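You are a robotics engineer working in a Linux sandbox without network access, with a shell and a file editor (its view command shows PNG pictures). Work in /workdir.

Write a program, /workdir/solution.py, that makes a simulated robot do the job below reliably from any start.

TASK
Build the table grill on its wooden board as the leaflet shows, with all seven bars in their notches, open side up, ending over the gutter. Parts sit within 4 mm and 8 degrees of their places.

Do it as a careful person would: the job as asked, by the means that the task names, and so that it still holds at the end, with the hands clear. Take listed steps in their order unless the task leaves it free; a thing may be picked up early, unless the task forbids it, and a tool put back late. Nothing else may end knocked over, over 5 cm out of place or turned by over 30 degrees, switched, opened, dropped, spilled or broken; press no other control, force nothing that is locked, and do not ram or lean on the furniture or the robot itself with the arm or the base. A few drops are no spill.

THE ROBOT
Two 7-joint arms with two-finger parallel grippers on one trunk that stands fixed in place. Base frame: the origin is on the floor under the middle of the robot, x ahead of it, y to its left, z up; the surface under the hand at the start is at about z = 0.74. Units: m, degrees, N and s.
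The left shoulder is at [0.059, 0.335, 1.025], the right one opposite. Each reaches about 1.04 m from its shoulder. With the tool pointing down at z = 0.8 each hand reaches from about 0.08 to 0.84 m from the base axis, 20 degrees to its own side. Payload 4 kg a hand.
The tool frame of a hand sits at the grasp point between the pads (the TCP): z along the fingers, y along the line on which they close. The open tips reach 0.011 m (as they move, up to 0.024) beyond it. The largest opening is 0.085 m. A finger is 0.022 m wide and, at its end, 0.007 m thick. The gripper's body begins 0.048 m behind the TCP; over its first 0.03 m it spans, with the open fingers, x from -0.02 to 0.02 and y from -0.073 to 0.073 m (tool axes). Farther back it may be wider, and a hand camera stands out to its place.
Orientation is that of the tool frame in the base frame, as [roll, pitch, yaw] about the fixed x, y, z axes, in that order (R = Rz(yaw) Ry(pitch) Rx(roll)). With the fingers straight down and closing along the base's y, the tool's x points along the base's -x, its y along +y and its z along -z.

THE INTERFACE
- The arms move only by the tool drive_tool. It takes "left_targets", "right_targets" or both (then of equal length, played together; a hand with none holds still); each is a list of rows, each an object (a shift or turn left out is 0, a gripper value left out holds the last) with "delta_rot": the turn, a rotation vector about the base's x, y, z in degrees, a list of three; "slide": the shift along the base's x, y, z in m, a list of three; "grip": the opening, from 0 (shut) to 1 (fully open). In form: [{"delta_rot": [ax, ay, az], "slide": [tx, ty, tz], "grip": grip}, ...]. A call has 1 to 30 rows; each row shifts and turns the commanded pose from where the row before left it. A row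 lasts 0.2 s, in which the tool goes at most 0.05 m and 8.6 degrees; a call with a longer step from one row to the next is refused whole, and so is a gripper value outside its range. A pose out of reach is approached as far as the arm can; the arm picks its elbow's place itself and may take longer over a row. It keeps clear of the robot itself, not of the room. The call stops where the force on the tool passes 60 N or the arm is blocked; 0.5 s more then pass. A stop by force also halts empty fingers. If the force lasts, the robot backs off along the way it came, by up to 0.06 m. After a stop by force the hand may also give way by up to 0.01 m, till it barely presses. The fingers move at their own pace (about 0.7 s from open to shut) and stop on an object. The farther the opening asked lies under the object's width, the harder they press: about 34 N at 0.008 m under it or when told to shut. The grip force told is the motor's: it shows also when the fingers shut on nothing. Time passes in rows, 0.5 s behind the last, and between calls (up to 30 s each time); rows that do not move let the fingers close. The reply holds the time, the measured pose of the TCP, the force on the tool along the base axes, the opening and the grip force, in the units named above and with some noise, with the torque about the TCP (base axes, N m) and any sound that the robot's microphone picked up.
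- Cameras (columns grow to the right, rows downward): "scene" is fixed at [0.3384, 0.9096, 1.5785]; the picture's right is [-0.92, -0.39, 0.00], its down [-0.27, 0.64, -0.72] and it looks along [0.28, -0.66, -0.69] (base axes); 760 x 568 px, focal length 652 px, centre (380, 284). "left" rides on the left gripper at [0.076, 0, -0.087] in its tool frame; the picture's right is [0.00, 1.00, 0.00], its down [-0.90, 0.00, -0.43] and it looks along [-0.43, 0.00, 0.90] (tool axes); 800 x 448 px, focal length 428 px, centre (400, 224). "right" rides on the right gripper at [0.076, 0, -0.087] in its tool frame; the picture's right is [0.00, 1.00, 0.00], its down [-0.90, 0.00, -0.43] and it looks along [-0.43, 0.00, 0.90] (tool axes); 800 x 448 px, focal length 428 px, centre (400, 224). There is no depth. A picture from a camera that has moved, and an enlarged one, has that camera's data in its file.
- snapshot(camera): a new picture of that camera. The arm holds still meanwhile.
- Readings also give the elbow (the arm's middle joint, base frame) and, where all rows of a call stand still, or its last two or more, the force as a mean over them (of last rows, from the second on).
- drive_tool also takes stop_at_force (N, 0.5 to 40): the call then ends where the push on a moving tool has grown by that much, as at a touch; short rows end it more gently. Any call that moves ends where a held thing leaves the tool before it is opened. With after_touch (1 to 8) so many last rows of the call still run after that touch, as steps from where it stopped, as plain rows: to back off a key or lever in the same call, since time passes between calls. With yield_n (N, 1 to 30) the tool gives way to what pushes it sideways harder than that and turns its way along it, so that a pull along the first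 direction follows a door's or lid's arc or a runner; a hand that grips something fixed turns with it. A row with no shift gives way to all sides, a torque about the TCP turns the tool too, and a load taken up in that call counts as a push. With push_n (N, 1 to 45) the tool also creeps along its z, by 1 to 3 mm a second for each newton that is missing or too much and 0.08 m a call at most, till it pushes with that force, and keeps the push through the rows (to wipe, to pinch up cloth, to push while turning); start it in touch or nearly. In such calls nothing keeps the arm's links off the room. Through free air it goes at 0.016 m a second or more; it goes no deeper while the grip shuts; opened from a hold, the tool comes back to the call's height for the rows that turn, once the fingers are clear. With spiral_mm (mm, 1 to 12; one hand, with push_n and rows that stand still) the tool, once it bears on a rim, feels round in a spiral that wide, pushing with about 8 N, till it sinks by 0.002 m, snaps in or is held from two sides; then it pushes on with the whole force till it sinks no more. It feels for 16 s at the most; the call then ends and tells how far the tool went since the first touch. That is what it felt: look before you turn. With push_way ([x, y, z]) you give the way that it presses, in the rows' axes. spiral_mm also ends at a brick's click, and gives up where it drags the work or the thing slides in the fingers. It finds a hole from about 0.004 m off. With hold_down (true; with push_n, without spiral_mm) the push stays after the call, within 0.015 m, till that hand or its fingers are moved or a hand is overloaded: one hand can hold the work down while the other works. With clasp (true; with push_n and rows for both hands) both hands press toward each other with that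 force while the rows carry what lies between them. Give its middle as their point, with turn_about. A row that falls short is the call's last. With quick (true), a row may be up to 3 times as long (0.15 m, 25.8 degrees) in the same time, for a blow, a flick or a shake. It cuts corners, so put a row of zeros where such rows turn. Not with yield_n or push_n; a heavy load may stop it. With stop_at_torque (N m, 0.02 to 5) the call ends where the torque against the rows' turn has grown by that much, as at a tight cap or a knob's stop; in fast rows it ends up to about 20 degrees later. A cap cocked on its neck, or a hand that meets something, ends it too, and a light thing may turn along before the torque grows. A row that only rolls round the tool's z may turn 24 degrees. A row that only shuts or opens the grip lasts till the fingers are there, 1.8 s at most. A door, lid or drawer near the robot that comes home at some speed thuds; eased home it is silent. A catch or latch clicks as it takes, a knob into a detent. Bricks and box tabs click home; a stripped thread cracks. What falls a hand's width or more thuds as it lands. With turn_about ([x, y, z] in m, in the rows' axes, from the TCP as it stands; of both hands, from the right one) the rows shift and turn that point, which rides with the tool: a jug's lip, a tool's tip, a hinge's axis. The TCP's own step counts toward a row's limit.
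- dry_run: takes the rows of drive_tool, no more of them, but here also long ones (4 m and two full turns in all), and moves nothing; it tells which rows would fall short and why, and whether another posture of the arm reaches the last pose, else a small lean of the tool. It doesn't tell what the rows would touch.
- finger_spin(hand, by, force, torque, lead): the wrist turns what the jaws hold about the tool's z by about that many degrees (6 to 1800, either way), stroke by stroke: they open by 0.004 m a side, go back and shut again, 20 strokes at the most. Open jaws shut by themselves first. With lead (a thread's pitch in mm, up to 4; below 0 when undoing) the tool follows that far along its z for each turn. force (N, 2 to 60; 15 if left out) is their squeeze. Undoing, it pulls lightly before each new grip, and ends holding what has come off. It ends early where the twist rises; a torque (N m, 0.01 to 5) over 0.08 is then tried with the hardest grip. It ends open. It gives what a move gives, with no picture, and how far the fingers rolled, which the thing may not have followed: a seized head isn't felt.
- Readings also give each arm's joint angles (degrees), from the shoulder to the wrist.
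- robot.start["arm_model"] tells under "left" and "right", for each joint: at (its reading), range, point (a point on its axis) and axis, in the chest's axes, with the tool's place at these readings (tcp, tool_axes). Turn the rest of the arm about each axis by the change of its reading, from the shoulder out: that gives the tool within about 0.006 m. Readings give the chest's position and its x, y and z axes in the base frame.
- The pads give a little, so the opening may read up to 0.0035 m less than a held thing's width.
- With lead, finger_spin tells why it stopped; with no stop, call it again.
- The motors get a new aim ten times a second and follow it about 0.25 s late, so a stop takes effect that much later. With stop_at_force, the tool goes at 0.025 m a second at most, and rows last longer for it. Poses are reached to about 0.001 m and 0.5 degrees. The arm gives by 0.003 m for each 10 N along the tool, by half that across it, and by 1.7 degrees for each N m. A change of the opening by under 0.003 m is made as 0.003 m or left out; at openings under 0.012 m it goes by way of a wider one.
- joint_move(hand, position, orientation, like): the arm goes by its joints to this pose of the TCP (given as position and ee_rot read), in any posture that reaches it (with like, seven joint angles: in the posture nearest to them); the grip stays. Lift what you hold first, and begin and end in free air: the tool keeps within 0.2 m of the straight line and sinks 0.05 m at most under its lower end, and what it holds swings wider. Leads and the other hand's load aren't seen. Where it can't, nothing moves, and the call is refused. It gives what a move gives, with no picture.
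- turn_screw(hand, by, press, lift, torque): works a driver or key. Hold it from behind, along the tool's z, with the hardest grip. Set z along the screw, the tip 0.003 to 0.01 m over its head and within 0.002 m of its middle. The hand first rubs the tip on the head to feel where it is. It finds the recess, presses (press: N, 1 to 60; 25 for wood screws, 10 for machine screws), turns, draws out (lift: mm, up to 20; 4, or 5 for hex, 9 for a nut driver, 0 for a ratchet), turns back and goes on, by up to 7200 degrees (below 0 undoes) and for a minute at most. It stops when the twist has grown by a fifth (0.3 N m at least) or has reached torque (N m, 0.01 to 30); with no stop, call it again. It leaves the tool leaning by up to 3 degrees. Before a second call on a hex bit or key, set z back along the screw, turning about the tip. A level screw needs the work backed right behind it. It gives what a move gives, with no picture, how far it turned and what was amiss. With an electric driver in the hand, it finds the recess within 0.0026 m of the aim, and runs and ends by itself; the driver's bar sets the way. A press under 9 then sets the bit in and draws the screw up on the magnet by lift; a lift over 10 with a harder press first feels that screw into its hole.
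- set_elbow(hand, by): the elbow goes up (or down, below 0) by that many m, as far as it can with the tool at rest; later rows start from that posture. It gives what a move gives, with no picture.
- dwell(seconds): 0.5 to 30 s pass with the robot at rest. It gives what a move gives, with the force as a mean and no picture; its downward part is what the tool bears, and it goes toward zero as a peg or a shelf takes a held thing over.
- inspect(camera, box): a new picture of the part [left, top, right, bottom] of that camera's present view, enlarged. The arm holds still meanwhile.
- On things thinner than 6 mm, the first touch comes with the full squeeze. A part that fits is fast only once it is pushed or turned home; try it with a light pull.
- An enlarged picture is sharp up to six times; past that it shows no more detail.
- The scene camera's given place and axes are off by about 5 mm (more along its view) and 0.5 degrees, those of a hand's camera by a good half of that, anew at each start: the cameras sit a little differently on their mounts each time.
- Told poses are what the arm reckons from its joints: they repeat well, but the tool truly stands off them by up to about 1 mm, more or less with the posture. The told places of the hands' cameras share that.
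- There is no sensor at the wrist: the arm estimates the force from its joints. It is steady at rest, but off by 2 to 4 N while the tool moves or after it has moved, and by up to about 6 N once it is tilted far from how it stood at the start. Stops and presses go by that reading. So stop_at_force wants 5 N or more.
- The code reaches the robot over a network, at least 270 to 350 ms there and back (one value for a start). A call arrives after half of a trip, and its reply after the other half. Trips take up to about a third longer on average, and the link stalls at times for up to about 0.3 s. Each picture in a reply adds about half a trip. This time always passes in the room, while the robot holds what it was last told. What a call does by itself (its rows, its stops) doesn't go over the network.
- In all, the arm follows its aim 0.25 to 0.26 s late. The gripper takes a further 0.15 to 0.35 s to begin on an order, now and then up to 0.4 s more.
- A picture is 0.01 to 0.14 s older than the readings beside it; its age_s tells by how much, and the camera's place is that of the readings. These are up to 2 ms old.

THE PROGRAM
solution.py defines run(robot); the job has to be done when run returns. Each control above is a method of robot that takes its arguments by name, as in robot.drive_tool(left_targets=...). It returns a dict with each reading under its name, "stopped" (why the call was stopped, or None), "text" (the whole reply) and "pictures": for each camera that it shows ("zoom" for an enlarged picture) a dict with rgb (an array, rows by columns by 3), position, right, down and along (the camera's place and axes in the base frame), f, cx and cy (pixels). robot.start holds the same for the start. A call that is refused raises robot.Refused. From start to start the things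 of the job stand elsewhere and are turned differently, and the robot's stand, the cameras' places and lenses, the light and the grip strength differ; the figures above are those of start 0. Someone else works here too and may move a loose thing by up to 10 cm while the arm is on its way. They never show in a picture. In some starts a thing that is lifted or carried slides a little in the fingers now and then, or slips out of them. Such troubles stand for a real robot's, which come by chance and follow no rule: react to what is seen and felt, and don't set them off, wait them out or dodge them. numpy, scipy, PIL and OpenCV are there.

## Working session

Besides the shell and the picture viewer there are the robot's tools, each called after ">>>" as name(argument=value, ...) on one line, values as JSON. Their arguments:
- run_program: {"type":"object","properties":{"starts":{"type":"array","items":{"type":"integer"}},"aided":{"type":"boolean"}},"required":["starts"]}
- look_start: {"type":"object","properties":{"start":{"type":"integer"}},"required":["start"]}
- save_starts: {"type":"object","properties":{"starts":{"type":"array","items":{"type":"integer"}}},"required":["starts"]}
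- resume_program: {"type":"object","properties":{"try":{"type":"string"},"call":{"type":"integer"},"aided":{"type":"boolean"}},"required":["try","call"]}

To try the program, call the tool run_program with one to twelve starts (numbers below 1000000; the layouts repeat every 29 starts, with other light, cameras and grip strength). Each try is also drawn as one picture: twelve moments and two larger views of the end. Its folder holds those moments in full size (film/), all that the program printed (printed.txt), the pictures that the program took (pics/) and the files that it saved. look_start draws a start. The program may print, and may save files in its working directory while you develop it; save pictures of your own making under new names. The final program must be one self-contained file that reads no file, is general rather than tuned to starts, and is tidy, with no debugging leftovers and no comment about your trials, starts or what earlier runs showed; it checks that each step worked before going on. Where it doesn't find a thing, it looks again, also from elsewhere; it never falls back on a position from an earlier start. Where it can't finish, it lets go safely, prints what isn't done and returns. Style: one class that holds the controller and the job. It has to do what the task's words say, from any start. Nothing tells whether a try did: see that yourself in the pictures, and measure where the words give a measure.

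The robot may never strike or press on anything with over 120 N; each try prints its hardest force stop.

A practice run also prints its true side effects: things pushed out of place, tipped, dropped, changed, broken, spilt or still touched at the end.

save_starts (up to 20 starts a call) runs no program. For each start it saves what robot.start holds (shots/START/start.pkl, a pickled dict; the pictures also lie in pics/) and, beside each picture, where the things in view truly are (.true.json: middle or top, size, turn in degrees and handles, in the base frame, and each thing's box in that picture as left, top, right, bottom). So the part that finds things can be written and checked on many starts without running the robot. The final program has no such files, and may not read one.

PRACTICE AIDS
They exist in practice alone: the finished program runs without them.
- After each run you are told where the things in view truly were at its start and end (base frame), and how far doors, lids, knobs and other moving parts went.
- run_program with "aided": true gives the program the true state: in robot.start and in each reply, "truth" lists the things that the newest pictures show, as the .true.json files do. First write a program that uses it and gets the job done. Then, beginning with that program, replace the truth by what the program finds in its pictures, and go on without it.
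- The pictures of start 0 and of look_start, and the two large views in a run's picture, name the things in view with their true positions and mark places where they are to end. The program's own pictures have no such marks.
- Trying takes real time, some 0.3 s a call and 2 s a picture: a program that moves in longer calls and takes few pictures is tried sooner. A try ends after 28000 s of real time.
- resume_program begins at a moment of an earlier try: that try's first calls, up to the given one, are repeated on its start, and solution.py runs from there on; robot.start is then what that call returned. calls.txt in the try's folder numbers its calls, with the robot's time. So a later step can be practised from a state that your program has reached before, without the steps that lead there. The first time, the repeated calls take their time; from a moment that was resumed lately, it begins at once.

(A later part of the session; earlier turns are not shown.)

View /workdir/runs/036_start25/film.png

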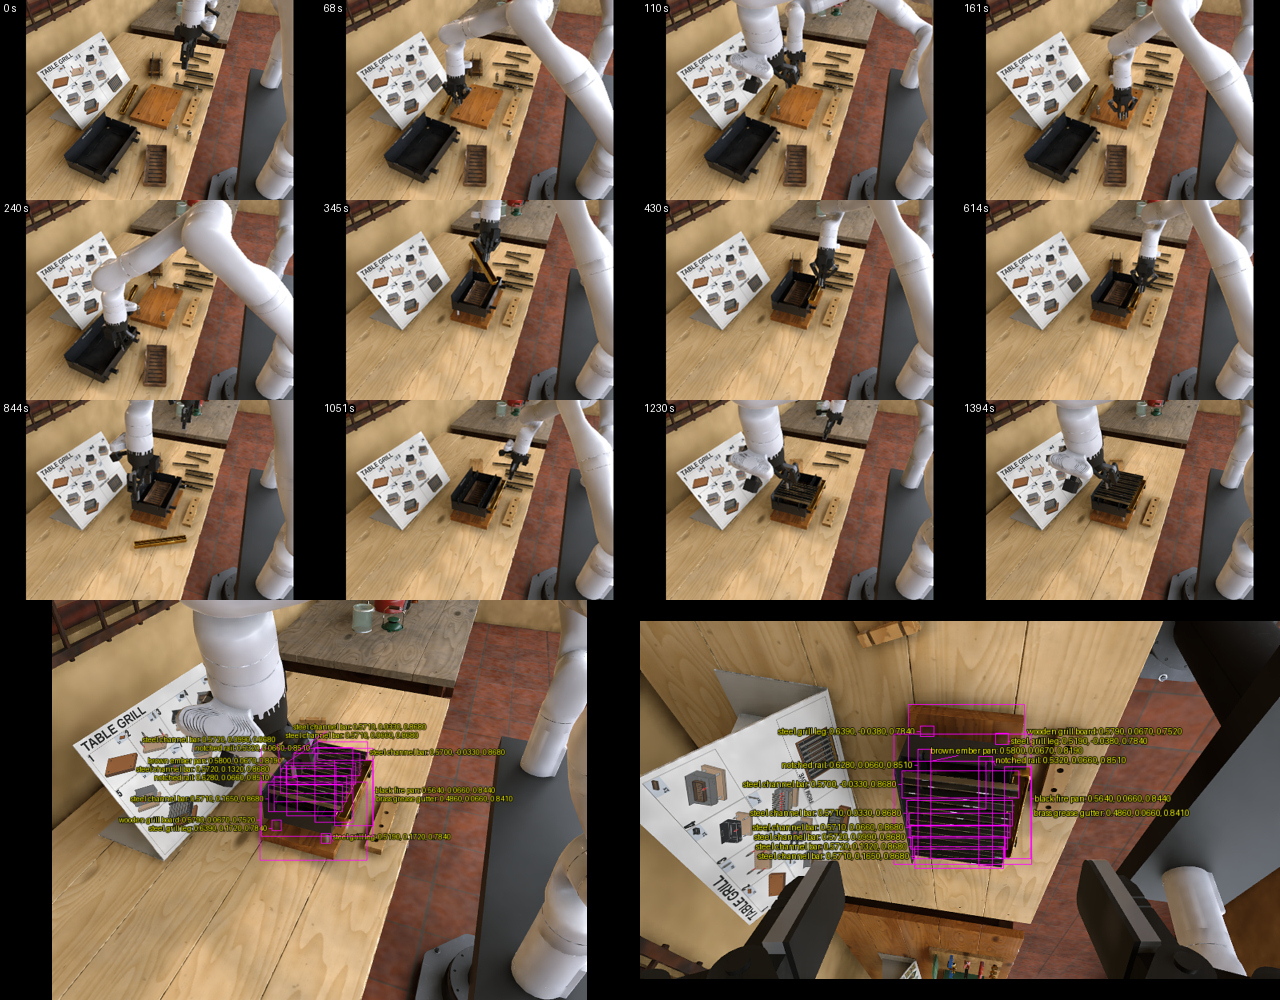

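```bash
cd /workdir && cmp solution.py tmp/final036.py && echo identical && python -m py_compile solution.py && wc -l solution.py && grep -nE "open\(|truth|pickle|imwrite|np\.load|np\.save|TODO|DEBUG|debug" solution.py; grep -nE "^class |^def " solution.py; grep -n "print(" solution.py
```

```text
identical
1904 solution.py
27:def frame(position=(0, 0, 0), axes=np.eye(3)):
33:def shift(x=0.0, y=0.0, z=0.0):
37:def turn(axes, degrees):
41:def twist(x):
46:def inverse(pose):
50:def carry(pose, points):
54:def unit(vector):
59:def heading(pose):
63:def rotation_between(a, b):
68:def spread(x=0.0, y=0.0, z=0.0, roll=0.0, pitch=0.0, yaw=0.0):
78:def box(x0, x1, y0, y1, z0, z1):
82:def prism(outline, axis, low, high):
86:def ring(radius, z, x=0.0, y=0.0, count=24):
91:def lathe(*profile):
95:def mirrored(pieces, axis):
99:def tray(length, width, height, wall, radius):
112:def faces_and_edges(corners):
125:def depth_outside(planes, points):
131:def make_shape(pieces, marks=(), pitch=1.5, fillers=()):
171:def board_shape():
175:def leg_shape():
180:def pan_shape():
192:def ember_shape():
199:def gutter_shape():
204:def tray_solid(length, width, height, wall):
210:def rail_shape():
217:def rack_shape(full):
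223:def bar_shape():
240:def middle_of(kind, pose):
244:def tip_reach(opening):
250:def gripper_shape(opening, whole=True):
266:def pads_shape(opening):
277:def gap(shape, pose, other, place, most=0.03):
297:def make_view(picture, eye):
323:def project(view, points):
328:def sample(image, pixels):
333:def nearness(blur, strong):
339:def hidden(points, shape, pose):
355:def visible_edges(view, shape, pose, blockers):
377:def linearise(term, x, free):
395:def visible_lines(terms, x, free):
399:def votes(lines):
405:def edge_match(edges, pixels, pick=slice(None), blur=0.0):
413:def coarse_search(lines, offset, sigma):
435:def edge_offsets(edges):
451:def fit(terms, sigma, search=True, start=None):
478:def rate(terms, x, sigma):
487:def fit_pose(views, shape, pose, sigma, blockers=(), pivot=None, search=True):
498:def fit_on_grill(views, bases, shape, pose, sigmas, pivot, blockers, held, fresh):
545:def ramp(value, low, high):
549:def colour_maps(view):
561:def clue_maps(view):
568:def skyline(view, blockers):
581:def clues_at(layers, height, xs=GRID_X, ys=GRID_Y):
608:def resting(kind, axes):
613:def template(shape, pose):
632:def candidates(clues, kind, pose, yaws):
656:def table_area(views, things):
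667:def yaws_for(kind, axes):
675:def thing_at(kind, pose, score=1.0):
679:def doubtful(thing):
684:def outlines(things):
688:def overlaps(kind, pose, things, slack=0.0):
694:def find(views, wanted, known, height=0.0, earlier=()):
728:def relief(things, xs=GRID_X, ys=GRID_Y):
738:def discount(view, things):
752:def landing(heights, length, width, tilts):
763:def perches(views, kind, things, around, reach):
797:def apart(kind, pose, other):
803:def evidence(views, shape, pose, blockers):
814:def lies_flat(kind, pose):
819:def levelled(pose):
825:def best_side(views, kind, pose, things, rolls=()):
841:def find_fallen(views, kind, things, around, guesses, rolls):
867:def wrist_of(hand, poses):
872:def yaw_of(hand, poses):
881:def strain(hand, poses, steepest=62):
896:def to_posture(hand, pose, last_joint=0.0):
904:def from_posture(posture):
908:def between(start, end, step=0.04, angle=7.0):
915:def within_reach(hand, pose):
922:def aimed(eye, target, side):
933:def viewpoint(hand, target, distance, way, near):
942:def rows_along(start, poses):
949:def site(point, width, bites, cost=0.0, roll=0, tilts=range(-60, 61, 10)):
984:def grasps_of(kind):
1011:def room_for(pose, opening, things, most=0.012):
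1016:def near_hand(pose, things, most):
1024:def lowest(shape, poses):
1028:def crowding(pose, width, spares, part, things):
1047:def options(hand, kind, tools, parts, costs, spares, things, most_roll=EASY_ROLL):
1069:def ways_to_take(hand, part, things, whim=0.0, most_roll=EASY_ROLL):
1080:def ways_to_put(hand, kind, places, things):
1087:def plan_carry(takes, puts, bound):
1099:def meeting_for(kind, take, put, things):
1116:def plan_handover(kind, takes, puts, things, bound):
1140:def plan_move(part, takes, puts, things, bound):
1153:def free_spots(part, things, area):
1177:def pull_cost(rail, pull, things):
1188:def plan_drag(rail, things):
1220:class GrillBuilder:
1903:def run(robot):
1883:            print("not done:", ", ".join(self.to_do()))
```

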